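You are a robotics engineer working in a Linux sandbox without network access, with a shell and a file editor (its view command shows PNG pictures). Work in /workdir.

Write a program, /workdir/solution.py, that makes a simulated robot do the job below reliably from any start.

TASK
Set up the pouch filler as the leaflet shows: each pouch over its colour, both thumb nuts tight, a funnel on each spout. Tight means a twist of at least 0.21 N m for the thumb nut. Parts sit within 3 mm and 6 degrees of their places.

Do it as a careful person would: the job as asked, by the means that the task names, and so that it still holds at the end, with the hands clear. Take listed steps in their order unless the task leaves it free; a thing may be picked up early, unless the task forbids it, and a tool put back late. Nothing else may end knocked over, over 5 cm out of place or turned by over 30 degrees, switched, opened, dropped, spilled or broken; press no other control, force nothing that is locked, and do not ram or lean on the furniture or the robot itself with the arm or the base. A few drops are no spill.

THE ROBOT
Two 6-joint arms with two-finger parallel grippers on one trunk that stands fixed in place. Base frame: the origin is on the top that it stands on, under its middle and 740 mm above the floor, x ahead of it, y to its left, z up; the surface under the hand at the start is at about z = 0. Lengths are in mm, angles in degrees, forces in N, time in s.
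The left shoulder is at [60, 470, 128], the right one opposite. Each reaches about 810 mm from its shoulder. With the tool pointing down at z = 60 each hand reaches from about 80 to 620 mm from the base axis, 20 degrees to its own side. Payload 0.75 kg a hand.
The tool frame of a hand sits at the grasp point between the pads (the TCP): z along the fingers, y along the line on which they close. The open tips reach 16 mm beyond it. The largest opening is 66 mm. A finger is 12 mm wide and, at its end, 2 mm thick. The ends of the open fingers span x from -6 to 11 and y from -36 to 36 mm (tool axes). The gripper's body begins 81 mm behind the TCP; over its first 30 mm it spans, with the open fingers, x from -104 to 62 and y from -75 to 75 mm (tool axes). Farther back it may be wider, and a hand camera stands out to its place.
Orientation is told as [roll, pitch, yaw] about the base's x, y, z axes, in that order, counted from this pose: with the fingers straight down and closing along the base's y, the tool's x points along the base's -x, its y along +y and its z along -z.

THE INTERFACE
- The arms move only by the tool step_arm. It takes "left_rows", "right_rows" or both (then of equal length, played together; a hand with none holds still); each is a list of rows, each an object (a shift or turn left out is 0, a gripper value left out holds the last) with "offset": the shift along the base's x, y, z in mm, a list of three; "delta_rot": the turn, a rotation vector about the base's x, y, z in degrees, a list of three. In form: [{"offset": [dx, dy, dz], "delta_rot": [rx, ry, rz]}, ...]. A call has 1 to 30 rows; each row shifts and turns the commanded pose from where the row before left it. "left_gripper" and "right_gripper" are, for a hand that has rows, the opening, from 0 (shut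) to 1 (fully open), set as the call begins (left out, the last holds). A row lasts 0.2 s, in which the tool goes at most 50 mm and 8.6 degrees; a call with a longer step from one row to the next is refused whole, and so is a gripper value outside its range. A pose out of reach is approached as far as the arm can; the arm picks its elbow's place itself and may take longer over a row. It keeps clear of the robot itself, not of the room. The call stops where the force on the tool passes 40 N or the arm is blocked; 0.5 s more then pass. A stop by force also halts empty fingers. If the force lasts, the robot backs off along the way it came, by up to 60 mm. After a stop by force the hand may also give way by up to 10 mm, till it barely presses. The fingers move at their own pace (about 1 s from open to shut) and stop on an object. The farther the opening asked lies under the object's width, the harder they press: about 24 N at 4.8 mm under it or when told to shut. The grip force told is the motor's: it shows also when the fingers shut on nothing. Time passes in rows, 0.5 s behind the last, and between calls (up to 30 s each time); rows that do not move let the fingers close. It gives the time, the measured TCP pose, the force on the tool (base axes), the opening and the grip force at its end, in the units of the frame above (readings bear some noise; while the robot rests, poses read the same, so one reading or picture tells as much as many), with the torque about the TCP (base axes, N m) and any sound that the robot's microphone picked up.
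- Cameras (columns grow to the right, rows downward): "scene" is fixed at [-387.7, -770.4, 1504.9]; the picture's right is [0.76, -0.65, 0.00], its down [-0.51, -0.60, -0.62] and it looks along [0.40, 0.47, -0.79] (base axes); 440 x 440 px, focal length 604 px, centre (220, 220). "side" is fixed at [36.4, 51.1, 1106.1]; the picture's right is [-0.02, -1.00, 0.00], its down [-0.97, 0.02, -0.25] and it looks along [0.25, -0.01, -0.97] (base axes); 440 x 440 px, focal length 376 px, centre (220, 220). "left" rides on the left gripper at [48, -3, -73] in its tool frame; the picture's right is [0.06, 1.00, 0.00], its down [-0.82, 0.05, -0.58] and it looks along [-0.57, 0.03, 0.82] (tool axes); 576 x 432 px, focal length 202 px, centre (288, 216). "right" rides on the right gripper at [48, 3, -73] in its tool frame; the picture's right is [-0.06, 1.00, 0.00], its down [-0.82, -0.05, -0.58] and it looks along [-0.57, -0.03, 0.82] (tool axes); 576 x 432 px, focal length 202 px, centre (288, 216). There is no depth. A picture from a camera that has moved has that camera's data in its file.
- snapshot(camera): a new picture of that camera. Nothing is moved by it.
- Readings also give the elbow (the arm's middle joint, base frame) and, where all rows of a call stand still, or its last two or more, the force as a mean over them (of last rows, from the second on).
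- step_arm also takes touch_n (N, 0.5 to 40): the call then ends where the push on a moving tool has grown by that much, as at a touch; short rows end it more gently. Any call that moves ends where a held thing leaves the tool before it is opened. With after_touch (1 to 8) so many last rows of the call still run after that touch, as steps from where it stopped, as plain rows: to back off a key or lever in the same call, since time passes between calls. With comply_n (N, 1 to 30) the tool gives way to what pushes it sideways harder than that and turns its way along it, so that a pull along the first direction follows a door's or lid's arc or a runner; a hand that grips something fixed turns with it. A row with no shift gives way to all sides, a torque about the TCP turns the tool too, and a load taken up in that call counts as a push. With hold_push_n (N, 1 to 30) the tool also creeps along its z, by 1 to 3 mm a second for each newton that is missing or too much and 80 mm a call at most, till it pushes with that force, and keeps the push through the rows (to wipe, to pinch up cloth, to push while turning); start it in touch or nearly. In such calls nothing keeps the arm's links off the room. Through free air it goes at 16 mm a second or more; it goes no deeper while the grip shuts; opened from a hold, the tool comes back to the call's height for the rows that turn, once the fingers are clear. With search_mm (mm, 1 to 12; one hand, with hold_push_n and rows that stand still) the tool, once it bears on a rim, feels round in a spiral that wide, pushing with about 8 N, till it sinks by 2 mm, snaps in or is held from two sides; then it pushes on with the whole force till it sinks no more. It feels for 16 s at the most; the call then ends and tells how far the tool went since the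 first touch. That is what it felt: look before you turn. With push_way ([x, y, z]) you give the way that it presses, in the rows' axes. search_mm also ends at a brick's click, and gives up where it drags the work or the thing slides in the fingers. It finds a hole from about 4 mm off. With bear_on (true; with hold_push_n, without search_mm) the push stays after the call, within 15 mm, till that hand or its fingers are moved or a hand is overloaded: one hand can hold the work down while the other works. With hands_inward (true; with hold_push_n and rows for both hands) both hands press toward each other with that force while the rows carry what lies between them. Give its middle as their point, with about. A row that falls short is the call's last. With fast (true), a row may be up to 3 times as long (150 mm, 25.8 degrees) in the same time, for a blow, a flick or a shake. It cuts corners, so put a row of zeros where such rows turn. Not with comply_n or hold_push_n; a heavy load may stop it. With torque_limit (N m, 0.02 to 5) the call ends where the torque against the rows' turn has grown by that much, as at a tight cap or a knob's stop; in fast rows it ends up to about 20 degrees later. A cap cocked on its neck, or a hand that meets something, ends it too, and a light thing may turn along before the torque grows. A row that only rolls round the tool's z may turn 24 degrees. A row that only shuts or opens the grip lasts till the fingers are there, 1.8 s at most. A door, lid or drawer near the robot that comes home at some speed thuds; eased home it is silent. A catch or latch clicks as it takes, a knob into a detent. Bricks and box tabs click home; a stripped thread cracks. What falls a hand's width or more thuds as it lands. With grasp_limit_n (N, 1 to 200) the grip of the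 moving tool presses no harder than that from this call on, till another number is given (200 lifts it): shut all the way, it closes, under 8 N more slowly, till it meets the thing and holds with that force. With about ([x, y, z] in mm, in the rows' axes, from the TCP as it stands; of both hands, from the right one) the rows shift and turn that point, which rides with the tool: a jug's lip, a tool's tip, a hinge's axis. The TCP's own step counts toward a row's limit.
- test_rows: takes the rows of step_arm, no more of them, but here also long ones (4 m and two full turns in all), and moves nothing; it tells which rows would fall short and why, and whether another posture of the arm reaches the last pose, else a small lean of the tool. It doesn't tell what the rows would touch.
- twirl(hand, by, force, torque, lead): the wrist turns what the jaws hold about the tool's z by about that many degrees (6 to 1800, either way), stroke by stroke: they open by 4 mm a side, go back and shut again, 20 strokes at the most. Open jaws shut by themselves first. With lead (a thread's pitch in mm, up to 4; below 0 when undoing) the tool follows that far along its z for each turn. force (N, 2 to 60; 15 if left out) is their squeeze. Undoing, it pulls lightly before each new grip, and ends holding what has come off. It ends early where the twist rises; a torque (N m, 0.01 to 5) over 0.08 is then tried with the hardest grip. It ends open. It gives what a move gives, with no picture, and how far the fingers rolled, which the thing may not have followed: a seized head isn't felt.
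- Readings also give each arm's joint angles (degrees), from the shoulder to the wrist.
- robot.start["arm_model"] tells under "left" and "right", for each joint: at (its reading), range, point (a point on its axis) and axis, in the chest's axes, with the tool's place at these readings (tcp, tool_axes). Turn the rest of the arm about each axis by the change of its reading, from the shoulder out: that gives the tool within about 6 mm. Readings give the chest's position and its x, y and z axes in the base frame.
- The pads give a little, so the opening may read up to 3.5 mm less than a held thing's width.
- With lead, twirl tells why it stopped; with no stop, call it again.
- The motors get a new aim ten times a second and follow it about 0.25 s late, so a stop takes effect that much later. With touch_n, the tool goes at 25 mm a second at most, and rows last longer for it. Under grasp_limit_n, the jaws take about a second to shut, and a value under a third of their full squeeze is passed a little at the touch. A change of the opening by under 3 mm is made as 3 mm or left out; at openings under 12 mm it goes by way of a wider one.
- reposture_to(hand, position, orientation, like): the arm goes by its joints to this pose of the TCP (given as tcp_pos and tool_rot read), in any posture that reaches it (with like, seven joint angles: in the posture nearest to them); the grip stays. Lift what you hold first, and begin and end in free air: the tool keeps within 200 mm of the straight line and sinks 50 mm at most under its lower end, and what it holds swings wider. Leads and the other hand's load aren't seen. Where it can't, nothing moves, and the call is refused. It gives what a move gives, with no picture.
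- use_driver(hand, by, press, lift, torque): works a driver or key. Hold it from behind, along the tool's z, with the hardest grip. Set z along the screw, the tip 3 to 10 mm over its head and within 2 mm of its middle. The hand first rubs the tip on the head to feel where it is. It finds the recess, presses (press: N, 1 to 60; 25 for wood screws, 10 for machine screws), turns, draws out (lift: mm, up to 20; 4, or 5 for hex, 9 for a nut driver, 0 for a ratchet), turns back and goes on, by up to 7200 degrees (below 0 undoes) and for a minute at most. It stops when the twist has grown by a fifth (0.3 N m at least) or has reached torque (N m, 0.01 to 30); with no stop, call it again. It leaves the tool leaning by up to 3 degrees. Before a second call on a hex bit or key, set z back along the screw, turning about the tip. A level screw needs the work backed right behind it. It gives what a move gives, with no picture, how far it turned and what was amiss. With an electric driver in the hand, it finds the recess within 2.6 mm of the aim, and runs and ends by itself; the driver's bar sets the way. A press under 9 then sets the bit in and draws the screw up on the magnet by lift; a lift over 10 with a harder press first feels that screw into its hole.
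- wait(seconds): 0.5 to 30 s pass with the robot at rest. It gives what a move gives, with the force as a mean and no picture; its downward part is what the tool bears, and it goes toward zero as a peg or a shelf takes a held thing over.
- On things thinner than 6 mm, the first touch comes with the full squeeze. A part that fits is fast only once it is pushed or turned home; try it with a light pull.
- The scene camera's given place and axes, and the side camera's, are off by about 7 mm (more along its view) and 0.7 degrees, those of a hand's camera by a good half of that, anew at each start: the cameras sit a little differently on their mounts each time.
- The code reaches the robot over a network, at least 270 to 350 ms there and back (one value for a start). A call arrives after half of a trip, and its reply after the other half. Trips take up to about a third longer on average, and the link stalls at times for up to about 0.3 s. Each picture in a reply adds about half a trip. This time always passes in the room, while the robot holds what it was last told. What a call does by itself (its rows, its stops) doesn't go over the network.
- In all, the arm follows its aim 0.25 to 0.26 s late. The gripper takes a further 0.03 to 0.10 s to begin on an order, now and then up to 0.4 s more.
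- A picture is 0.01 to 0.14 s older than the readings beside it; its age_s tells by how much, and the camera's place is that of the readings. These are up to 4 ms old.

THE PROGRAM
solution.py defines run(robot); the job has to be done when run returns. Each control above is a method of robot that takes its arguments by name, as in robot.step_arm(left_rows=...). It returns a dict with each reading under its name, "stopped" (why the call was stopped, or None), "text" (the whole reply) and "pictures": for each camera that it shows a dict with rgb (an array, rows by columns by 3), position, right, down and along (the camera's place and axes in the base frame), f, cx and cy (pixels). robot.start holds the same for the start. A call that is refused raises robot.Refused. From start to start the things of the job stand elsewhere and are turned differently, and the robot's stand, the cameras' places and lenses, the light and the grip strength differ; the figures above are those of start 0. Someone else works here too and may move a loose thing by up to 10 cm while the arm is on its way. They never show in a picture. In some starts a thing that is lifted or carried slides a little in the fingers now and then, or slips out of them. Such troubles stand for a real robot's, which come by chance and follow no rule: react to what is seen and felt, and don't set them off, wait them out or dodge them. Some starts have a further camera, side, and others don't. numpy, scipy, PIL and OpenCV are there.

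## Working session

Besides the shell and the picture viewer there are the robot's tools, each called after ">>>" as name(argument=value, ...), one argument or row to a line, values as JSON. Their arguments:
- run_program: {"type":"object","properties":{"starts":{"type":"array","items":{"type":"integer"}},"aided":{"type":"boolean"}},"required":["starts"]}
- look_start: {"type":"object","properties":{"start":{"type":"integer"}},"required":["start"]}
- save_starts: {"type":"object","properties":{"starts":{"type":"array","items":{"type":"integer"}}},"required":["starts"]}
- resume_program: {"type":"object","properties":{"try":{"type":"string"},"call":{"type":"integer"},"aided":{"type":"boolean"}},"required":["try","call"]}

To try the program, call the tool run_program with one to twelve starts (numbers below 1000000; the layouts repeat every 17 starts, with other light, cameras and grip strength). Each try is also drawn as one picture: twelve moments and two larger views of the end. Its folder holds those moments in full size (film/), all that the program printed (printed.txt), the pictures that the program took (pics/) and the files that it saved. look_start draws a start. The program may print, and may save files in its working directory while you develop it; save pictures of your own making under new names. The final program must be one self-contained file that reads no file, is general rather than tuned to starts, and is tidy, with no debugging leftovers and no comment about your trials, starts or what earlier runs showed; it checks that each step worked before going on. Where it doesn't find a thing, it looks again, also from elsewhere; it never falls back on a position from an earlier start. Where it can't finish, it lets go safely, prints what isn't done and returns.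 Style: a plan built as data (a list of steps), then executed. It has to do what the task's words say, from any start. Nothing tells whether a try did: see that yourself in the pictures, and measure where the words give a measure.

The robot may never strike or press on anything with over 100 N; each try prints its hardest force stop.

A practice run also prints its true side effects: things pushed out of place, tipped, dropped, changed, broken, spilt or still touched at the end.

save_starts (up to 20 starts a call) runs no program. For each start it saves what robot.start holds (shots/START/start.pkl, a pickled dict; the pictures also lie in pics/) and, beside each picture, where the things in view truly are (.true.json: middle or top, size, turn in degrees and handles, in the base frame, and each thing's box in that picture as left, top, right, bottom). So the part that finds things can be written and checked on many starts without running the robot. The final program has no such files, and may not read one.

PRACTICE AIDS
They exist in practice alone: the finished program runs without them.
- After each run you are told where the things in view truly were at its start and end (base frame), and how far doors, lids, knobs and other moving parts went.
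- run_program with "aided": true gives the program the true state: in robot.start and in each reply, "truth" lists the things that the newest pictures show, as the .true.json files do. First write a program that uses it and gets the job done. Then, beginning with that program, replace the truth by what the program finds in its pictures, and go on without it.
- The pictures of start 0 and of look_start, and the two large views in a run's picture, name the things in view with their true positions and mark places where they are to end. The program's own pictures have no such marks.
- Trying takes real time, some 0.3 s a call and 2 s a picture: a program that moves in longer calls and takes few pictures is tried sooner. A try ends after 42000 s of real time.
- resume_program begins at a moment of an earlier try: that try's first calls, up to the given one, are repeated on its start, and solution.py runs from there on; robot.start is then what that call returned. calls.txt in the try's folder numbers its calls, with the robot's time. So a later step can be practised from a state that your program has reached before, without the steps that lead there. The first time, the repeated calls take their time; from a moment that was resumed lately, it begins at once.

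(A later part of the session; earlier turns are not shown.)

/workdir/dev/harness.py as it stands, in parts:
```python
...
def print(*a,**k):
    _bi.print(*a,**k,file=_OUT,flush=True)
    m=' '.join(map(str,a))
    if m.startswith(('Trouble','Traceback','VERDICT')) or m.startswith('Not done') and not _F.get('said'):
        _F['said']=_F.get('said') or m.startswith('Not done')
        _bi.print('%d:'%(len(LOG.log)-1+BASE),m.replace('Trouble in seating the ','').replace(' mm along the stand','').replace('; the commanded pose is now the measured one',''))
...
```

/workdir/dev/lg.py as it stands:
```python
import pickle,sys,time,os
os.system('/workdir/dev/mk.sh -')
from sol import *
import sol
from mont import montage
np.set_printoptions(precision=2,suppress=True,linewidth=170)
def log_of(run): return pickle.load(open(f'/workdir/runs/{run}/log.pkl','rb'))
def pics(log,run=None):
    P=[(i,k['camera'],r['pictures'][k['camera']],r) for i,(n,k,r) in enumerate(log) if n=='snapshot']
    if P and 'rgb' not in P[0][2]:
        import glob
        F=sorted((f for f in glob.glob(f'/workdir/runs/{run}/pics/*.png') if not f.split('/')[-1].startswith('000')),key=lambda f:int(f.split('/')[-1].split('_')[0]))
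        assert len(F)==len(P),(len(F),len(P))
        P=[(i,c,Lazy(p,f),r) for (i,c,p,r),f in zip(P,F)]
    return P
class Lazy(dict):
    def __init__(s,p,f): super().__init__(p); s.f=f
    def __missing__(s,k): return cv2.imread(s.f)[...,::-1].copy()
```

>>> run_program(
  starts=[260,261,262,263,264,265,266,267,268,269,270,271],
)

```text
start 260: the program ran to its end; ended at 1592 s after 813 calls; force stops 0; side effects: none; picture: runs/044_start260/film.png
truly, at the start (base frame, mm): filling stand middle [351.0, 10.0, 71.0], turned -91.0 degrees; pouch rack middle [283.0, 389.0, 20.0], turned -89.0 degrees; blue bridge middle [218.0, -38.0, 5.0], turned -92.0 degrees; empty kale pouch middle [398.0, -283.0, 60.0], turned -127.0 degrees; small funnel middle [615.0, 355.0, 28.0], turned 132.0 degrees; empty kale pouch middle [271.0, -354.0, 60.0], turned -42.0 degrees; small funnel middle [622.0, 256.0, 28.0], turned -19.0 degrees; empty carrot pouch middle [488.0, -174.0, 60.0], turned -67.0 degrees; small funnel middle [82.0, 117.0, 28.0], turned -114.0 degrees; empty carrot pouch middle [499.0, -315.0, 60.0], turned 85.0 degrees; small funnel middle [466.0, 388.0, 28.0], turned 84.0 degrees; thumb nut middle [506.0, 136.0, 10.0], turned -144.0 degrees; thumb nut middle [480.0, -15.0, 10.0], turned -117.0 degrees; pusher middle [398.0, -455.0, 39.0], turned -90.0 degrees; auger middle [288.0, -460.0, 49.0], turned -90.0 degrees; beaker middle [488.0, -465.0, 50.0], turned -90.0 degrees
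truly, at the end (base frame, mm): filling stand middle [351.0, 10.0, 71.0], turned -91.0 degrees; pouch rack middle [352.0, 9.0, 28.0], turned -91.0 degrees; blue bridge middle [352.0, 10.0, 124.0], turned -91.0 degrees; empty kale pouch middle [354.0, 95.0, 72.0], turned -179.0 degrees; small funnel middle [352.0, -19.0, 148.0], turned 88.0 degrees; empty kale pouch middle [353.0, 38.0, 72.0], turned -179.0 degrees; small funnel middle [354.0, 95.0, 148.0], turned -31.0 degrees; empty carrot pouch middle [351.0, -18.0, 72.0], turned -2.0 degrees; small funnel middle [351.0, -75.0, 148.0], turned -33.0 degrees; empty carrot pouch middle [350.0, -75.0, 72.0], turned 177.0 degrees; small funnel middle [353.0, 38.0, 148.0], turned 7.0 degrees; thumb nut middle [354.0, 160.0, 139.0], turned 154.0 degrees; thumb nut middle [348.0, -140.0, 139.0], turned -70.0 degrees; auger middle [288.0, -460.0, 49.0], turned -90.0 degrees; pusher middle [398.0, -455.0, 39.0], turned -90.0 degrees; beaker middle [488.0, -465.0, 50.0], turned -90.0 degrees

start 261: the program ran to its end; ended at 1826 s after 975 calls; force stops 0; side effects: none; picture: runs/044_start261/film.png
truly, at the start (base frame, mm): filling stand middle [359.0, 12.0, 71.0], turned -93.0 degrees; pouch rack middle [309.0, 373.0, 20.0], turned -90.0 degrees; blue bridge middle [235.0, 46.0, 5.0], turned -92.0 degrees; empty kale pouch middle [188.0, -231.0, 60.0], turned 58.0 degrees; small funnel middle [80.0, 214.0, 28.0], turned 125.0 degrees; empty kale pouch middle [460.0, -364.0, 60.0], turned 61.0 degrees; small funnel middle [418.0, 489.0, 28.0], turned -136.0 degrees; empty carrot pouch middle [422.0, -251.0, 60.0], turned 89.0 degrees; small funnel middle [531.0, 444.0, 28.0], turned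 -174.0 degrees; empty carrot pouch middle [313.0, -229.0, 60.0], turned -140.0 degrees; small funnel middle [602.0, 255.0, 28.0], turned -41.0 degrees; thumb nut middle [468.0, 169.0, 10.0], turned -174.0 degrees; thumb nut middle [471.0, -159.0, 10.0], turned -177.0 degrees; pusher middle [398.0, -455.0, 39.0], turned -90.0 degrees; auger middle [288.0, -460.0, 49.0], turned -90.0 degrees; leaflet middle [641.0, -18.0, 133.0], turned -91.0 degrees
truly, at the end (base frame, mm): filling stand middle [358.0, 12.0, 71.0], turned -93.0 degrees; pouch rack middle [358.0, 12.0, 28.0], turned 87.0 degrees; blue bridge middle [359.0, 11.0, 124.0], turned -93.0 degrees; empty kale pouch middle [363.0, 96.0, 72.0], turned 178.0 degrees; small funnel middle [355.0, -75.0, 148.0], turned -94.0 degrees; empty kale pouch middle [360.0, 39.0, 72.0], turned 175.0 degrees; small funnel middle [357.0, -17.0, 148.0], turned -11.0 degrees; empty carrot pouch middle [354.0, -75.0, 72.0], turned -2.0 degrees; small funnel middle [361.0, 39.0, 148.0], turned 117.0 degrees; empty carrot pouch middle [357.0, -17.0, 72.0], turned 178.0 degrees; small funnel middle [363.0, 96.0, 148.0], turned -46.0 degrees; thumb nut middle [366.0, 161.0, 139.0], turned -24.0 degrees; thumb nut middle [352.0, -138.0, 139.0], turned -57.0 degrees; pusher middle [398.0, -455.0, 39.0], turned -90.0 degrees; auger middle [288.0, -460.0, 49.0], turned -90.0 degrees; beaker middle [488.0, -465.0, 50.0], turned -90.0 degrees
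Trouble in seating the nut at +150 mm along the stand: the nut sits off its place

start 262: the program ran to its end; ended at 2240 s after 1156 calls; force stops 0; side effects: none; picture: runs/044_start262/film.png
truly, at the start (base frame, mm): filling stand middle [357.0, -5.0, 71.0], turned -90.0 degrees; pouch rack middle [300.0, 328.0, 20.0], turned -95.0 degrees; blue bridge middle [200.0, 23.0, 5.0], turned -109.0 degrees; empty kale pouch middle [465.0, -243.0, 60.0], turned -59.0 degrees; small funnel middle [472.0, 161.0, 28.0], turned 12.0 degrees; empty kale pouch middle [311.0, -312.0, 60.0], turned -7.0 degrees; small funnel middle [581.0, 379.0, 28.0], turned -72.0 degrees; empty carrot pouch middle [334.0, -381.0, 60.0], turned 173.0 degrees; small funnel middle [107.0, 245.0, 28.0], turned 56.0 degrees; empty carrot pouch middle [139.0, -246.0, 60.0], turned 97.0 degrees; small funnel middle [453.0, 437.0, 28.0], turned -85.0 degrees; thumb nut middle [474.0, 73.0, 10.0], turned 165.0 degrees; thumb nut middle [432.0, -337.0, 10.0], turned -40.0 degrees; funnel holder middle [448.0, 295.0, 7.0], turned -90.0 degrees; leaflet middle [642.0, -5.0, 133.0], turned -90.0 degrees; auger middle [288.0, -460.0, 49.0], turned -90.0 degrees
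truly, at the end (base frame, mm): filling stand middle [357.0, -5.0, 71.0], turned -90.0 degrees; pouch rack middle [358.0, -4.0, 28.0], turned 90.0 degrees; blue bridge middle [359.0, -5.0, 124.0], turned -90.0 degrees; empty kale pouch middle [358.0, 24.0, 72.0], turned 1.0 degrees; small funnel middle [359.0, -33.0, 148.0], turned 74.0 degrees; empty kale pouch middle [359.0, 81.0, 72.0], turned -179.0 degrees; small funnel middle [358.0, 24.0, 148.0], turned 98.0 degrees; empty carrot pouch middle [359.0, -90.0, 72.0], turned 0.0 degrees; small funnel middle [358.0, 81.0, 148.0], turned 153.0 degrees; empty carrot pouch middle [359.0, -32.0, 72.0], turned 179.0 degrees; small funnel middle [358.0, -91.0, 148.0], turned -133.0 degrees; thumb nut middle [358.0, 145.0, 139.0], turned 172.0 degrees; thumb nut middle [358.0, -155.0, 139.0], turned -111.0 degrees; auger middle [288.0, -460.0, 49.0], turned -90.0 degrees; pusher middle [398.0, -455.0, 39.0], turned -90.0 degrees; beaker middle [488.0, -465.0, 50.0], turned -90.0 degrees
Trouble in seating the rack at +0 mm along the stand: stopped in row 9 (left hand): the held thing left the tool; the commanded pose is now the measured one
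Trouble in seating the kale at +86 mm along the stand: stopped in row 7 (right hand): the held thing left the tool; the commanded pose is now the measured one

start 263: the program ran to its end; ended at 1601 s after 819 calls; force stops 0; side effects: none; picture: runs/044_start263/film.png
truly, at the start (base frame, mm): filling stand middle [302.0, 16.0, 71.0], turned -89.0 degrees; pouch rack middle [236.0, 445.0, 20.0], turned -85.0 degrees; blue bridge middle [190.0, -5.0, 5.0], turned -90.0 degrees; empty kale pouch middle [305.0, -257.0, 60.0], turned -172.0 degrees; small funnel middle [544.0, 255.0, 28.0], turned 94.0 degrees; empty kale pouch middle [382.0, -363.0, 60.0], turned 92.0 degrees; small funnel middle [545.0, 340.0, 28.0], turned -95.0 degrees; empty carrot pouch middle [275.0, -349.0, 60.0], turned 12.0 degrees; small funnel middle [310.0, 262.0, 28.0], turned -89.0 degrees; empty carrot pouch middle [424.0, -197.0, 60.0], turned 124.0 degrees; small funnel middle [392.0, 497.0, 28.0], turned -42.0 degrees; thumb nut middle [119.0, -71.0, 10.0], turned 145.0 degrees; thumb nut middle [421.0, 151.0, 10.0], turned 46.0 degrees; funnel holder middle [398.0, 295.0, 7.0], turned -90.0 degrees; leaflet middle [585.0, -15.0, 133.0], turned -88.0 degrees; pusher middle [348.0, -455.0, 39.0], turned -90.0 degrees
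truly, at the end (base frame, mm): filling stand middle [302.0, 16.0, 71.0], turned -89.0 degrees; pouch rack middle [303.0, 16.0, 28.0], turned 91.0 degrees; blue bridge middle [302.0, 16.0, 124.0], turned -89.0 degrees; empty kale pouch middle [302.0, 101.0, 72.0], turned -178.0 degrees; small funnel middle [302.0, 44.0, 148.0], turned 97.0 degrees; empty kale pouch middle [302.0, 45.0, 72.0], turned -177.0 degrees; small funnel middle [302.0, -70.0, 148.0], turned -46.0 degrees; empty carrot pouch middle [303.0, -70.0, 72.0], turned -2.0 degrees; small funnel middle [302.0, -12.0, 148.0], turned -134.0 degrees; empty carrot pouch middle [303.0, -13.0, 72.0], turned -179.0 degrees; small funnel middle [301.0, 102.0, 148.0], turned 141.0 degrees; thumb nut middle [304.0, -134.0, 139.0], turned -71.0 degrees; thumb nut middle [301.0, 166.0, 139.0], turned -105.0 degrees; pusher middle [348.0, -455.0, 39.0], turned -90.0 degrees; beaker middle [438.0, -465.0, 50.0], turned -90.0 degrees; auger middle [238.0, -460.0, 49.0], turned -90.0 degrees
Trouble in seating the funnel at -86 mm along the stand: the funnel is no longer where it was seen

start 264: the program ran to its end; ended at 2640 s after 1325 calls; force stops 0; side effects: none; picture: runs/044_start264/film.png
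truly, at the start (base frame, mm): filling stand middle [357.0, 128.0, 71.0], turned -88.0 degrees; pouch rack middle [291.0, 465.0, 20.0], turned -88.0 degrees; blue bridge middle [205.0, 44.0, 5.0], turned -101.0 degrees; empty kale pouch middle [210.0, -212.0, 60.0], turned 10.0 degrees; small funnel middle [576.0, 389.0, 28.0], turned -97.0 degrees; empty kale pouch middle [469.0, -230.0, 60.0], turned -170.0 degrees; small funnel middle [556.0, 520.0, 28.0], turned 27.0 degrees; empty carrot pouch middle [335.0, -237.0, 60.0], turned -121.0 degrees; small funnel middle [108.0, 281.0, 28.0], turned -17.0 degrees; empty carrot pouch middle [454.0, -146.0, 60.0], turned 30.0 degrees; small funnel middle [410.0, 561.0, 28.0], turned -16.0 degrees; thumb nut middle [479.0, -7.0, 10.0], turned 152.0 degrees; thumb nut middle [566.0, -140.0, 10.0], turned -80.0 degrees; funnel holder middle [448.0, 395.0, 7.0], turned -90.0 degrees; leaflet middle [645.0, 107.0, 133.0], turned -91.0 degrees; auger middle [288.0, -360.0, 49.0], turned -90.0 degrees
truly, at the end (base frame, mm): filling stand middle [357.0, 128.0, 71.0], turned -88.0 degrees; pouch rack middle [358.0, 128.0, 28.0], turned -88.0 degrees; blue bridge middle [359.0, 128.0, 124.0], turned -88.0 degrees; empty kale pouch middle [356.0, 214.0, 72.0], turned -177.0 degrees; small funnel middle [357.0, 214.0, 148.0], turned -123.0 degrees; empty kale pouch middle [358.0, 157.0, 72.0], turned -179.0 degrees; small funnel middle [360.0, 100.0, 148.0], turned -149.0 degrees; empty carrot pouch middle [361.0, 42.0, 72.0], turned 2.0 degrees; small funnel middle [358.0, 156.0, 148.0], turned -167.0 degrees; empty carrot pouch middle [359.0, 100.0, 72.0], turned 3.0 degrees; small funnel middle [361.0, 42.0, 148.0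], turned 167.0 degrees; thumb nut middle [354.0, 278.0, 139.0], turned -115.0 degrees; thumb nut middle [362.0, -22.0, 139.0], turned 140.0 degrees; auger middle [288.0, -360.0, 49.0], turned -90.0 degrees; pusher middle [398.0, -355.0, 39.0], turned -90.0 degrees; wiper cage middle [283.0, -475.0, 36.0], turned -90.0 degrees
Trouble in seating the nut at +150 mm along the stand: the nut is no longer where it was seen
Trouble in tightening the nut at +150 mm along the stand: the fingers missed the nut
Trouble in seating the nut at +150 mm along the stand: the nut did not go into its seat

start 265: the program ran to its end; ended at 1652 s after 927 calls; force stops 0; side effects: none; picture: runs/044_start265/film.png
truly, at the start (base frame, mm): filling stand middle [345.0, 6.0, 71.0], turned -90.0 degrees; pouch rack middle [192.0, 301.0, 20.0], turned -6.0 degrees; blue bridge middle [240.0, -5.0, 5.0], turned -90.0 degrees; empty kale pouch middle [136.0, 5.0, 60.0], turned 172.0 degrees; small funnel middle [100.0, 78.0, 28.0], turned 14.0 degrees; empty kale pouch middle [404.0, -359.0, 60.0], turned -29.0 degrees; small funnel middle [558.0, 347.0, 28.0], turned -160.0 degrees; empty carrot pouch middle [213.0, -360.0, 60.0], turned -122.0 degrees; small funnel middle [381.0, 262.0, 33.0], turned -90.0 degrees; empty carrot pouch middle [264.0, -248.0, 60.0], turned -134.0 degrees; small funnel middle [333.0, 454.0, 28.0], turned -44.0 degrees; thumb nut middle [463.0, -164.0, 10.0], turned -43.0 degrees; thumb nut middle [465.0, -74.0, 10.0], turned -97.0 degrees; pusher middle [398.0, -455.0, 39.0], turned -90.0 degrees; beaker middle [488.0, -465.0, 50.0], turned -90.0 degrees; strainer middle [423.0, -575.0, 43.0], turned -90.0 degrees
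truly, at the end (base frame, mm): filling stand middle [345.0, 6.0, 71.0], turned -90.0 degrees; pouch rack middle [346.0, 6.0, 28.0], turned -90.0 degrees; blue bridge middle [345.0, 5.0, 124.0], turned -90.0 degrees; empty kale pouch middle [346.0, 91.0, 72.0], turned -177.0 degrees; small funnel middle [344.0, -80.0, 148.0], turned -45.0 degrees; empty kale pouch middle [346.0, 33.0, 72.0], turned -179.0 degrees; small funnel middle [345.0, 34.0, 148.0], turned -117.0 degrees; empty carrot pouch middle [345.0, -23.0, 72.0], turned 179.0 degrees; small funnel middle [345.0, 91.0, 148.0], turned -118.0 degrees; empty carrot pouch middle [345.0, -80.0, 72.0], turned 179.0 degrees; small funnel middle [345.0, -22.0, 148.0], turned -88.0 degrees; thumb nut middle [346.0, 156.0, 139.0], turned -72.0 degrees; thumb nut middle [345.0, -144.0, 139.0], turned -71.0 degrees; auger middle [288.0, -460.0, 49.0], turned -90.0 degrees; pusher middle [398.0, -455.0, 39.0], turned -90.0 degrees; beaker middle [488.0, -465.0, 50.0], turned -90.0 degrees

start 266: the program ran to its end; ended at 1954 s after 1008 calls; force stops 0; side effects: none; picture: runs/044_start266/film.png
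truly, at the start (base frame, mm): filling stand middle [378.0, -10.0, 71.0], turned -86.0 degrees; pouch rack middle [203.0, 280.0, 20.0], turned -13.0 degrees; blue bridge middle [240.0, -12.0, 5.0], turned -91.0 degrees; empty kale pouch middle [128.0, -131.0, 60.0], turned 117.0 degrees; small funnel middle [326.0, 458.0, 28.0], turned 52.0 degrees; empty kale pouch middle [334.0, -260.0, 60.0], turned 8.0 degrees; small funnel middle [630.0, 289.0, 28.0], turned 50.0 degrees; empty carrot pouch middle [114.0, -345.0, 60.0], turned -179.0 degrees; small funnel middle [406.0, 253.0, 33.0], turned -90.0 degrees; empty carrot pouch middle [444.0, -294.0, 60.0], turned -156.0 degrees; small funnel middle [417.0, 430.0, 28.0], turned -121.0 degrees; thumb nut middle [495.0, 143.0, 10.0], turned -144.0 degrees; thumb nut middle [137.0, 74.0, 10.0], turned -57.0 degrees; funnel holder middle [448.0, 295.0, 7.0], turned -90.0 degrees; leaflet middle [646.0, -9.0, 133.0], turned -90.0 degrees; pusher middle [398.0, -455.0, 39.0], turned -90.0 degrees
truly, at the end (base frame, mm): filling stand middle [378.0, -10.0, 71.0], turned -86.0 degrees; pouch rack middle [378.0, -10.0, 28.0], turned -86.0 degrees; blue bridge middle [379.0, -11.0, 124.0], turned -86.0 degrees; empty kale pouch middle [374.0, 75.0, 72.0], turned -179.0 degrees; small funnel middle [381.0, -39.0, 148.0], turned 27.0 degrees; empty kale pouch middle [377.0, 18.0, 72.0], turned 4.0 degrees; small funnel middle [373.0, 74.0, 148.0], turned 10.0 degrees; empty carrot pouch middle [384.0, -96.0, 72.0], turned 6.0 degrees; small funnel middle [377.0, 18.0, 148.0], turned -151.0 degrees; empty carrot pouch middle [381.0, -39.0, 72.0], turned -176.0 degrees; small funnel middle [384.0, -96.0, 148.0], turned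 81.0 degrees; thumb nut middle [369.0, 139.0, 139.0], turned 162.0 degrees; thumb nut middle [389.0, -160.0, 139.0], turned -52.0 degrees; auger middle [288.0, -460.0, 49.0], turned -90.0 degrees; pusher middle [398.0, -455.0, 39.0], turned -90.0 degrees; beaker middle [488.0, -465.0, 50.0], turned -90.0 degrees
Trouble in seating the rack at +0 mm along the stand: the stand is no longer where it was seen
Trouble in seating the rack at +0 mm along the stand: the stand is no longer where it was seen

start 267: the program ran to its end; ended at 1470 s after 770 calls; force stops 0; side effects: none; picture: runs/044_start267/film.png
truly, at the start (base frame, mm): filling stand middle [357.0, -5.0, 71.0], turned -90.0 degrees; pouch rack middle [184.0, 280.0, 20.0], turned -10.0 degrees; blue bridge middle [192.0, -18.0, 5.0], turned -85.0 degrees; empty kale pouch middle [262.0, -359.0, 60.0], turned 47.0 degrees; small funnel middle [481.0, 396.0, 28.0], turned 35.0 degrees; empty kale pouch middle [403.0, -330.0, 60.0], turned 7.0 degrees; small funnel middle [647.0, 284.0, 28.0], turned 158.0 degrees; empty carrot pouch middle [257.0, -261.0, 60.0], turned 12.0 degrees; small funnel middle [397.0, 244.0, 33.0], turned -92.0 degrees; empty carrot pouch middle [453.0, -237.0, 60.0], turned -140.0 degrees; small funnel middle [562.0, 289.0, 28.0], turned -24.0 degrees; thumb nut middle [480.0, 145.0, 10.0], turned -162.0 degrees; thumb nut middle [481.0, 6.0, 10.0], turned 54.0 degrees; funnel holder middle [440.0, 285.0, 7.0], turned -92.0 degrees; pusher middle [398.0, -455.0, 39.0], turned -90.0 degrees; auger middle [288.0, -460.0, 49.0], turned -90.0 degrees
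truly, at the end (base frame, mm): filling stand middle [357.0, -5.0, 71.0], turned -90.0 degrees; pouch rack middle [358.0, -5.0, 28.0], turned -90.0 degrees; blue bridge middle [358.0, -5.0, 124.0], turned -90.0 degrees; empty kale pouch middle [358.0, 23.0, 72.0], turned -179.0 degrees; small funnel middle [358.0, -33.0, 148.0], turned -144.0 degrees; empty kale pouch middle [358.0, 81.0, 72.0], turned 1.0 degrees; small funnel middle [357.0, 80.0, 148.0], turned 98.0 degrees; empty carrot pouch middle [358.0, -34.0, 72.0], turned 0.0 degrees; small funnel middle [358.0, -91.0, 148.0], turned -17.0 degrees; empty carrot pouch middle [358.0, -90.0, 72.0], turned -178.0 degrees; small funnel middle [358.0, 24.0, 148.0], turned -123.0 degrees; thumb nut middle [358.0, 145.0, 139.0], turned 64.0 degrees; thumb nut middle [358.0, -155.0, 139.0], turned 100.0 degrees; auger middle [288.0, -460.0, 49.0], turned -90.0 degrees; pusher middle [398.0, -455.0, 39.0], turned -90.0 degrees; beaker middle [488.0, -465.0, 50.0], turned -90.0 degrees

start 268: the program ran to its end; ended at 1756 s after 897 calls; force stops 0; side effects: none; picture: runs/044_start268/film.png
truly, at the start (base frame, mm): filling stand middle [351.0, -16.0, 71.0], turned -92.0 degrees; pouch rack middle [193.0, 275.0, 20.0], turned 175.0 degrees; blue bridge middle [227.0, 26.0, 5.0], turned -94.0 degrees; empty kale pouch middle [476.0, -137.0, 60.0], turned 124.0 degrees; small funnel middle [410.0, 368.0, 33.0], turned -84.0 degrees; empty kale pouch middle [439.0, -308.0, 60.0], turned -7.0 degrees; small funnel middle [564.0, 441.0, 20.0], turned 132.0 degrees; empty carrot pouch middle [167.0, -246.0, 60.0], turned 40.0 degrees; small funnel middle [305.0, 393.0, 28.0],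 turned 19.0 degrees; empty carrot pouch middle [364.0, -228.0, 60.0], turned 2.0 degrees; small funnel middle [597.0, 265.0, 28.0], turned -77.0 degrees; thumb nut middle [502.0, 16.0, 10.0], turned -90.0 degrees; thumb nut middle [482.0, 82.0, 10.0], turned 74.0 degrees; leaflet middle [635.0, -19.0, 133.0], turned -89.0 degrees; funnel holder middle [457.0, 331.0, 7.0], turned -84.0 degrees; pusher middle [398.0, -455.0, 39.0], turned -90.0 degrees
truly, at the end (base frame, mm): filling stand middle [351.0, -16.0, 71.0], turned -92.0 degrees; pouch rack middle [351.0, -17.0, 28.0], turned 88.0 degrees; blue bridge middle [352.0, -16.0, 124.0], turned -92.0 degrees; empty kale pouch middle [356.0, 70.0, 72.0], turned 178.0 degrees; small funnel middle [349.0, -101.0, 148.0], turned 132.0 degrees; empty kale pouch middle [353.0, 12.0, 72.0], turned -180.0 degrees; small funnel middle [354.0, 13.0, 148.0], turned 23.0 degrees; empty carrot pouch middle [349.0, -102.0, 72.0], turned -3.0 degrees; small funnel middle [351.0, -44.0, 148.0], turned -15.0 degrees; empty carrot pouch middle [351.0, -45.0, 72.0], turned -1.0 degrees; small funnel middle [356.0, 70.0, 148.0], turned -48.0 degrees; thumb nut middle [346.0, -166.0, 139.0], turned 19.0 degrees; thumb nut middle [357.0, 134.0, 139.0], turned 154.0 degrees; auger middle [288.0, -460.0, 49.0], turned -90.0 degrees; pusher middle [398.0, -455.0, 39.0], turned -90.0 degrees; beaker middle [488.0, -465.0, 50.0], turned -90.0 degrees
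Trouble in seating the funnel at +28 mm along the stand: the funnel is no longer where it was seen

start 269: the program ran to its end; ended at 1630 s after 903 calls; force stops 0; side effects: none; picture: runs/044_start269/film.png
truly, at the start (base frame, mm): filling stand middle [347.0, 10.0, 71.0], turned -90.0 degrees; pouch rack middle [159.0, 313.0, 20.0], turned 24.0 degrees; blue bridge middle [240.0, -5.0, 5.0], turned -90.0 degrees; empty kale pouch middle [326.0, -242.0, 60.0], turned -62.0 degrees; small funnel middle [576.0, 293.0, 28.0], turned 114.0 degrees; empty kale pouch middle [481.0, -207.0, 60.0], turned -59.0 degrees; small funnel middle [494.0, 117.0, 28.0], turned 143.0 degrees; empty carrot pouch middle [176.0, -257.0, 60.0], turned 31.0 degrees; small funnel middle [491.0, -51.0, 28.0], turned -56.0 degrees; empty carrot pouch middle [110.0, -123.0, 60.0], turned 120.0 degrees; small funnel middle [439.0, 456.0, 28.0], turned -17.0 degrees; thumb nut middle [470.0, 43.0, 10.0], turned -81.0 degrees; thumb nut middle [402.0, -204.0, 10.0], turned -169.0 degrees; pusher middle [398.0, -455.0, 39.0], turned -90.0 degrees; auger middle [288.0, -460.0, 49.0], turned -90.0 degrees; leaflet middle [651.0, 8.0, 133.0], turned -89.0 degrees
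truly, at the end (base frame, mm): filling stand middle [346.0, 10.0, 71.0], turned -89.0 degrees; pouch rack middle [346.0, 10.0, 28.0], turned -89.0 degrees; blue bridge middle [348.0, 10.0, 124.0], turned -89.0 degrees; empty kale pouch middle [347.0, 96.0, 72.0], turned 2.0 degrees; small funnel middle [348.0, 38.0, 148.0], turned 87.0 degrees; empty kale pouch middle [347.0, 39.0, 72.0], turned 2.0 degrees; small funnel middle [348.0, -75.0, 148.0], turned -169.0 degrees; empty carrot pouch middle [347.0, -18.0, 72.0], turned 0.0 degrees; small funnel middle [347.0, 96.0, 148.0], turned -73.0 degrees; empty carrot pouch middle [348.0, -75.0, 72.0], turned 180.0 degrees; small funnel middle [348.0, -19.0, 148.0], turned -149.0 degrees; thumb nut middle [345.0, 160.0, 139.0], turned -149.0 degrees; thumb nut middle [348.0, -140.0, 139.0], turned -160.0 degrees; auger middle [288.0, -460.0, 49.0], turned -90.0 degrees; pusher middle [398.0, -455.0, 39.0], turned -90.0 degrees; beaker middle [488.0, -465.0, 50.0], turned -90.0 degrees

start 270: the program ran to its end; ended at 1752 s after 879 calls; force stops 0; side effects: none; picture: runs/044_start270/film.png
truly, at the start (base frame, mm): filling stand middle [364.0, -11.0, 71.0], turned -88.0 degrees; pouch rack middle [285.0, 334.0, 20.0], turned -88.0 degrees; blue bridge middle [241.0, 20.0, 5.0], turned -90.0 degrees; empty kale pouch middle [108.0, -47.0, 60.0], turned -18.0 degrees; small funnel middle [158.0, 269.0, 28.0], turned 18.0 degrees; empty kale pouch middle [467.0, -352.0, 60.0], turned -130.0 degrees; small funnel middle [393.0, 418.0, 28.0], turned -99.0 degrees; empty carrot pouch middle [219.0, -314.0, 60.0], turned -98.0 degrees; small funnel middle [395.0, 188.0, 24.0],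 turned 33.0 degrees; empty carrot pouch middle [319.0, -267.0, 60.0], turned -162.0 degrees; small funnel middle [597.0, 280.0, 28.0], turned 128.0 degrees; thumb nut middle [490.0, -193.0, 10.0], turned 71.0 degrees; thumb nut middle [483.0, -84.0, 10.0], turned -51.0 degrees; funnel holder middle [448.0, 295.0, 7.0], turned -90.0 degrees; pusher middle [398.0, -455.0, 39.0], turned -90.0 degrees; auger middle [288.0, -460.0, 49.0], turned -90.0 degrees
truly, at the end (base frame, mm): filling stand middle [364.0, -11.0, 71.0], turned -88.0 degrees; pouch rack middle [365.0, -11.0, 28.0], turned -88.0 degrees; blue bridge middle [365.0, -10.0, 124.0], turned 92.0 degrees; empty kale pouch middle [364.0, 18.0, 72.0], turned 1.0 degrees; small funnel middle [367.0, -39.0, 148.0], turned 97.0 degrees; empty kale pouch middle [362.0, 75.0, 72.0], turned 2.0 degrees; small funnel middle [365.0, 18.0, 148.0], turned 111.0 degrees; empty carrot pouch middle [368.0, -97.0, 72.0], turned -177.0 degrees; small funnel middle [369.0, -96.0, 148.0], turned 75.0 degrees; empty carrot pouch middle [366.0, -39.0, 72.0], turned -176.0 degrees; small funnel middle [362.0, 74.0, 148.0], turned 118.0 degrees; thumb nut middle [359.0, 139.0, 139.0], turned -57.0 degrees; thumb nut middle [370.0, -161.0, 139.0], turned 126.0 degrees; auger middle [288.0, -460.0, 49.0], turned -90.0 degrees; pusher middle [398.0, -455.0, 39.0], turned -90.0 degrees; beaker middle [488.0, -465.0, 50.0], turned -90.0 degrees

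start 271: the program ran to its end; ended at 1945 s after 1052 calls; force stops 0; side effects: none; picture: runs/044_start271/film.png
truly, at the start (base frame, mm): filling stand middle [348.0, 9.0, 71.0], turned -88.0 degrees; pouch rack middle [105.0, 263.0, 20.0], turned -11.0 degrees; blue bridge middle [219.0, 4.0, 5.0], turned -84.0 degrees; empty kale pouch middle [63.0, -149.0, 60.0], turned -17.0 degrees; small funnel middle [282.0, 407.0, 28.0], turned 91.0 degrees; empty kale pouch middle [487.0, -304.0, 60.0], turned -118.0 degrees; small funnel middle [473.0, 482.0, 28.0], turned -130.0 degrees; empty carrot pouch middle [232.0, -287.0, 60.0], turned 31.0 degrees; small funnel middle [406.0, 253.0, 33.0], turned -90.0 degrees; empty carrot pouch middle [393.0, -279.0, 60.0], turned -84.0 degrees; small funnel middle [574.0, 334.0, 28.0], turned 40.0 degrees; thumb nut middle [348.0, 216.0, 10.0], turned 3.0 degrees; thumb nut middle [488.0, -57.0, 10.0], turned 101.0 degrees; funnel holder middle [448.0, 295.0, 7.0], turned -90.0 degrees; leaflet middle [638.0, 24.0, 133.0], turned -88.0 degrees; auger middle [288.0, -460.0, 49.0], turned -90.0 degrees
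truly, at the end (base frame, mm): filling stand middle [347.0, 9.0, 71.0], turned -88.0 degrees; pouch rack middle [348.0, 9.0, 28.0], turned -88.0 degrees; blue bridge middle [347.0, 8.0, 124.0], turned -88.0 degrees; empty kale pouch middle [345.0, 94.0, 72.0], turned 2.0 degrees; small funnel middle [350.0, -77.0, 148.0], turned -28.0 degrees; empty kale pouch middle [347.0, 38.0, 72.0], turned 3.0 degrees; small funnel middle [348.0, -20.0, 148.0], turned 6.0 degrees; empty carrot pouch middle [348.0, -20.0, 72.0], turned -178.0 degrees; small funnel middle [347.0, 37.0, 148.0], turned -114.0 degrees; empty carrot pouch middle [350.0, -77.0, 72.0], turned 1.0 degrees; small funnel middle [345.0, 94.0, 148.0], turned 78.0 degrees; thumb nut middle [352.0, -141.0, 139.0], turned -158.0 degrees; thumb nut middle [344.0, 159.0, 139.0], turned -69.0 degrees; auger middle [288.0, -460.0, 49.0], turned -90.0 degrees; pusher middle [398.0, -455.0, 39.0], turned -90.0 degrees; beaker middle [488.0, -465.0, 50.0], turned -90.0 degrees
Trouble in seating the rack at +0 mm along the stand: the nut is no longer where it was seen
```

```bash
cd /workdir; cmp solution.py solution_044_final.py && cmp solution.py runs/044_start260/solution.py && echo same program; ls runs/044_start264; for s in $(seq 260 271); do echo "== $s"; cat runs/044_start$s/printed.txt | cut -c1-200; done; head -20 runs/044_start264/calls.txt | cut -c1-220; sed -n 1,40p dev/fin.py
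```

```text
same program
calls.txt
film
film.png
pics
printed.txt
solution.py
== 260
== 261
Trouble in seating the nut at +150 mm along the stand: the nut sits off its place
== 262
Trouble in seating the rack at +0 mm along the stand: stopped in row 9 (left hand): the held thing left the tool; the commanded pose is now the measured one
Trouble in seating the kale at +86 mm along the stand: stopped in row 7 (right hand): the held thing left the tool; the commanded pose is now the measured one
== 263
Trouble in seating the funnel at -86 mm along the stand: the funnel is no longer where it was seen
== 264
Trouble in seating the nut at +150 mm along the stand: the nut is no longer where it was seen
Trouble in tightening the nut at +150 mm along the stand: the fingers missed the nut
Trouble in seating the nut at +150 mm along the stand: the nut did not go into its seat
== 265
== 266
Trouble in seating the rack at +0 mm along the stand: the stand is no longer where it was seen
Trouble in seating the rack at +0 mm along the stand: the stand is no longer where it was seen
== 267
== 268
Trouble in seating the funnel at +28 mm along the stand: the funnel is no longer where it was seen
== 269
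== 270
== 271
Trouble in seating the rack at +0 mm along the stand: the nut is no longer where it was seen
1 0.9 s reposture_to
2 3.9 s step_arm
3 4.9 s reposture_to
4 8.2 s step_arm
5 10.2 s step_arm
6 10.6 s snapshot
7 13.3 s step_arm
8 13.6 s snapshot
9 16.1 s step_arm
10 16.4 s snapshot
11 19.9 s step_arm
12 20.2 s snapshot
13 23.1 s step_arm
14 23.5 s snapshot
15 26.3 s step_arm
16 26.7 s snapshot
17 30.3 s step_arm
18 30.7 s snapshot
19 34.1 s step_arm
20 34.5 s snapshot
from lg import *
import glob,json
def load(run):
    d='/workdir/runs/'+run
    F=sorted((f for f in glob.glob(d+'/pics/*.png') if not f.split('/')[-1].startswith('000')),key=lambda f:int(f.split('/')[-1].split('_')[0]))
    snaps=[int(l.split()[0]) for l in open(d+'/calls.txt') if 'snapshot' in l]
    M=dict(zip(snaps,F))
    def pic(n):
        p=json.load(open(M[n][:-3]+'json')); p['rgb']=cv2.imread(M[n])[...,::-1].copy(); return M[n].split('_')[-1][:-4],p
    class R: start=pickle.load(open('/workdir/shots/%s/start.pkl'%run.split('start')[1],'rb'))
    b=Bench(R); A={a.hand:a for a in b.arms}; P=[pic(n) for n in snaps[:24]]; V=[]
    for a in b.arms:
        Q=[p for c,p in P if c==a.hand]; a.tone=table_tone(Q); V+=[View(a,p,66) for p in Q]
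    assert b.calibrate(V); b.interpret(V); b.note_stand()
    def view(n,w=66):
        c,p=pic(n); return View(A[c],p,w)
    return b,view,snaps
```

```bash
cd /workdir/dev; grep -n "SLOTS_X =\|POST_X" src/b_shapes.py | head -4; cat > t47.py <<'E'
import numpy as np
# start: stand, rack, bridge, kale x2, carrot x2 (x,y,yaw), funnels x4, nuts x2 (x,y)
D={
260:[(351,10,-91),(352,9,-91),(352,10,-91),(354,95,-179),(353,38,-179),(351,-18,-2),(350,-75,177),(352,-19),(354,95),(351,-75),(353,38),(354,160),(348,-140)],
261:[(358,12,-93),(358,12,87),(359,11,-93),(363,96,178),(360,39,175),(354,-75,-2),(357,-17,178),(355,-75),(357,-17),(361,39),(363,96),(366,161),(352,-138)],
262:[(357,-5,-90),(358,-4,90),(359,-5,-90),(358,24,1),(359,81,-179),(359,-90,0),(359,-32,179),(359,-33),(358,24),(358,81),(358,-91),(358,145),(358,-155)],
263:[(302,16,-89),(303,16,91),(302,16,-89),(302,101,-178),(302,45,-177),(303,-70,-2),(303,-13,-179),(302,44),(302,-70),(302,-12),(301,102),(304,-134),(301,166)],
264:[(357,128,-88),(358,128,-88),(359,128,-88),(356,214,-177),(358,157,-179),(361,42,2),(359,100,3),(357,214),(360,100),(358,156),(361,42),(354,278),(362,-22)],
265:[(345,6,-90),(346,6,-90),(345,5,-90),(346,91,-177),(346,33,-179),(345,-23,179),(345,-80,179),(344,-80),(345,34),(345,91),(345,-22),(346,156),(345,-144)],
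266:[(378,-10,-86),(378,-10,-86),(379,-11,-86),(374,75,-179),(377,18,4),(384,-96,6),(381,-39,-176),(381,-39),(373,74),(377,18),(384,-96),(369,139),(389,-160)],
267:[(357,-5,-90),(358,-5,-90),(358,-5,-90),(358,23,-179),(358,81,1),(358,-34,0),(358,-90,-178),(358,-33),(357,80),(358,-91),(358,24),(358,145),(358,-155)],
268:[(351,-16,-92),(351,-17,88),(352,-16,-92),(356,70,178),(353,12,-180),(349,-102,-3),(351,-45,-1),(349,-101),(354,13),(351,-44),(356,70),(346,-166),(357,134)],
269:[(346,10,-89),(346,10,-89),(348,10,-89),(347,96,2),(347,39,2),(347,-18,0),(348,-75,180),(348,38),(348,-75),(347,96),(348,-19),(345,160),(348,-140)],
270:[(364,-11,-88),(365,-11,-88),(365,-10,92),(364,18,1),(362,75,2),(368,-97,-177),(366,-39,-176),(367,-39),(365,18),(369,-96),(362,74),(359,139),(370,-161)],
271:[(347,9,-88),(348,9,-88),(347,8,-88),(345,94,2),(347,38,3),(348,-20,-178),(350,-77,1),(350,-77),(348,-20),(347,37),(345,94),(352,-141),(344,159)]}
S=[-85.5,-28.5,28.5,85.5]
for s,T in D.items():
    x0,y0,a=T[0]; u=np.array([np.cos(np.radians(a%180)),np.sin(np.radians(a%180))]); v=np.array([u[1],-u[0]])
    names=['rack','bridge','kale','kale','carrot','carrot']+['funnel']*4+['nut']*2; out=[]; slots=set()
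    for n,t in zip(names,T[1:]):
        p=np.array(t[:2])-(x0,y0); al,ac=p@u,p@v
        xs={'rack':[0],'bridge':[0],'nut':[-150,150],'kale':S[2:],'carrot':S[:2]}.get(n,S); x=min(xs,key=lambda x:abs(x-al)); slots.add((n,x))
        yaw=(t[2]-a+90*(n in('kale','carrot'))+90)%180-90 if len(t)>2 else 0
        out.append((np.hypot(al-x,ac),abs(yaw),n))
    print(s,'distinct seats',len(slots),'worst %.1f mm (%s)'%(max(out)[0],max(out)[2]),'worst turn %d deg'%max(o[1] for o in out))
E
python3 t47.py
```

```text
123:POST_X, POST_SHOULDER, POST_TOP, DECK = 150.0, 119.3, 141.0, 14.0
124:SLOTS_X = 57.0 * np.array([-1.5, -0.5, 0.5, 1.5])
129:    *[("pale", lathe((radius, low), (radius, high), x=x, sides=12)) for x in (-POST_X, POST_X)
135:               + [rim(5.1, BRIDGE_THICK, x, 8) for x in (-POST_X, POST_X)])
260 distinct seats 12 worst 1.6 mm (kale) worst turn 2 deg
261 distinct seats 12 worst 2.2 mm (funnel) worst turn 2 deg
262 distinct seats 12 worst 2.5 mm (carrot) worst turn 1 deg
263 distinct seats 12 worst 1.6 mm (nut) worst turn 3 deg
264 distinct seats 12 worst 3.0 mm (funnel) worst turn 1 deg
265 distinct seats 12 worst 1.8 mm (kale) worst turn 3 deg
266 distinct seats 12 worst 2.0 mm (kale) worst turn 3 deg
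267 distinct seats 12 worst 1.1 mm (funnel) worst turn 2 deg
268 distinct seats 12 worst 2.1 mm (kale) worst turn 2 deg
269 distinct seats 12 worst 2.5 mm (funnel) worst turn 1 deg
270 distinct seats 12 worst 2.1 mm (funnel) worst turn 2 deg
271 distinct seats 12 worst 2.2 mm (nut) worst turn 1 deg
```

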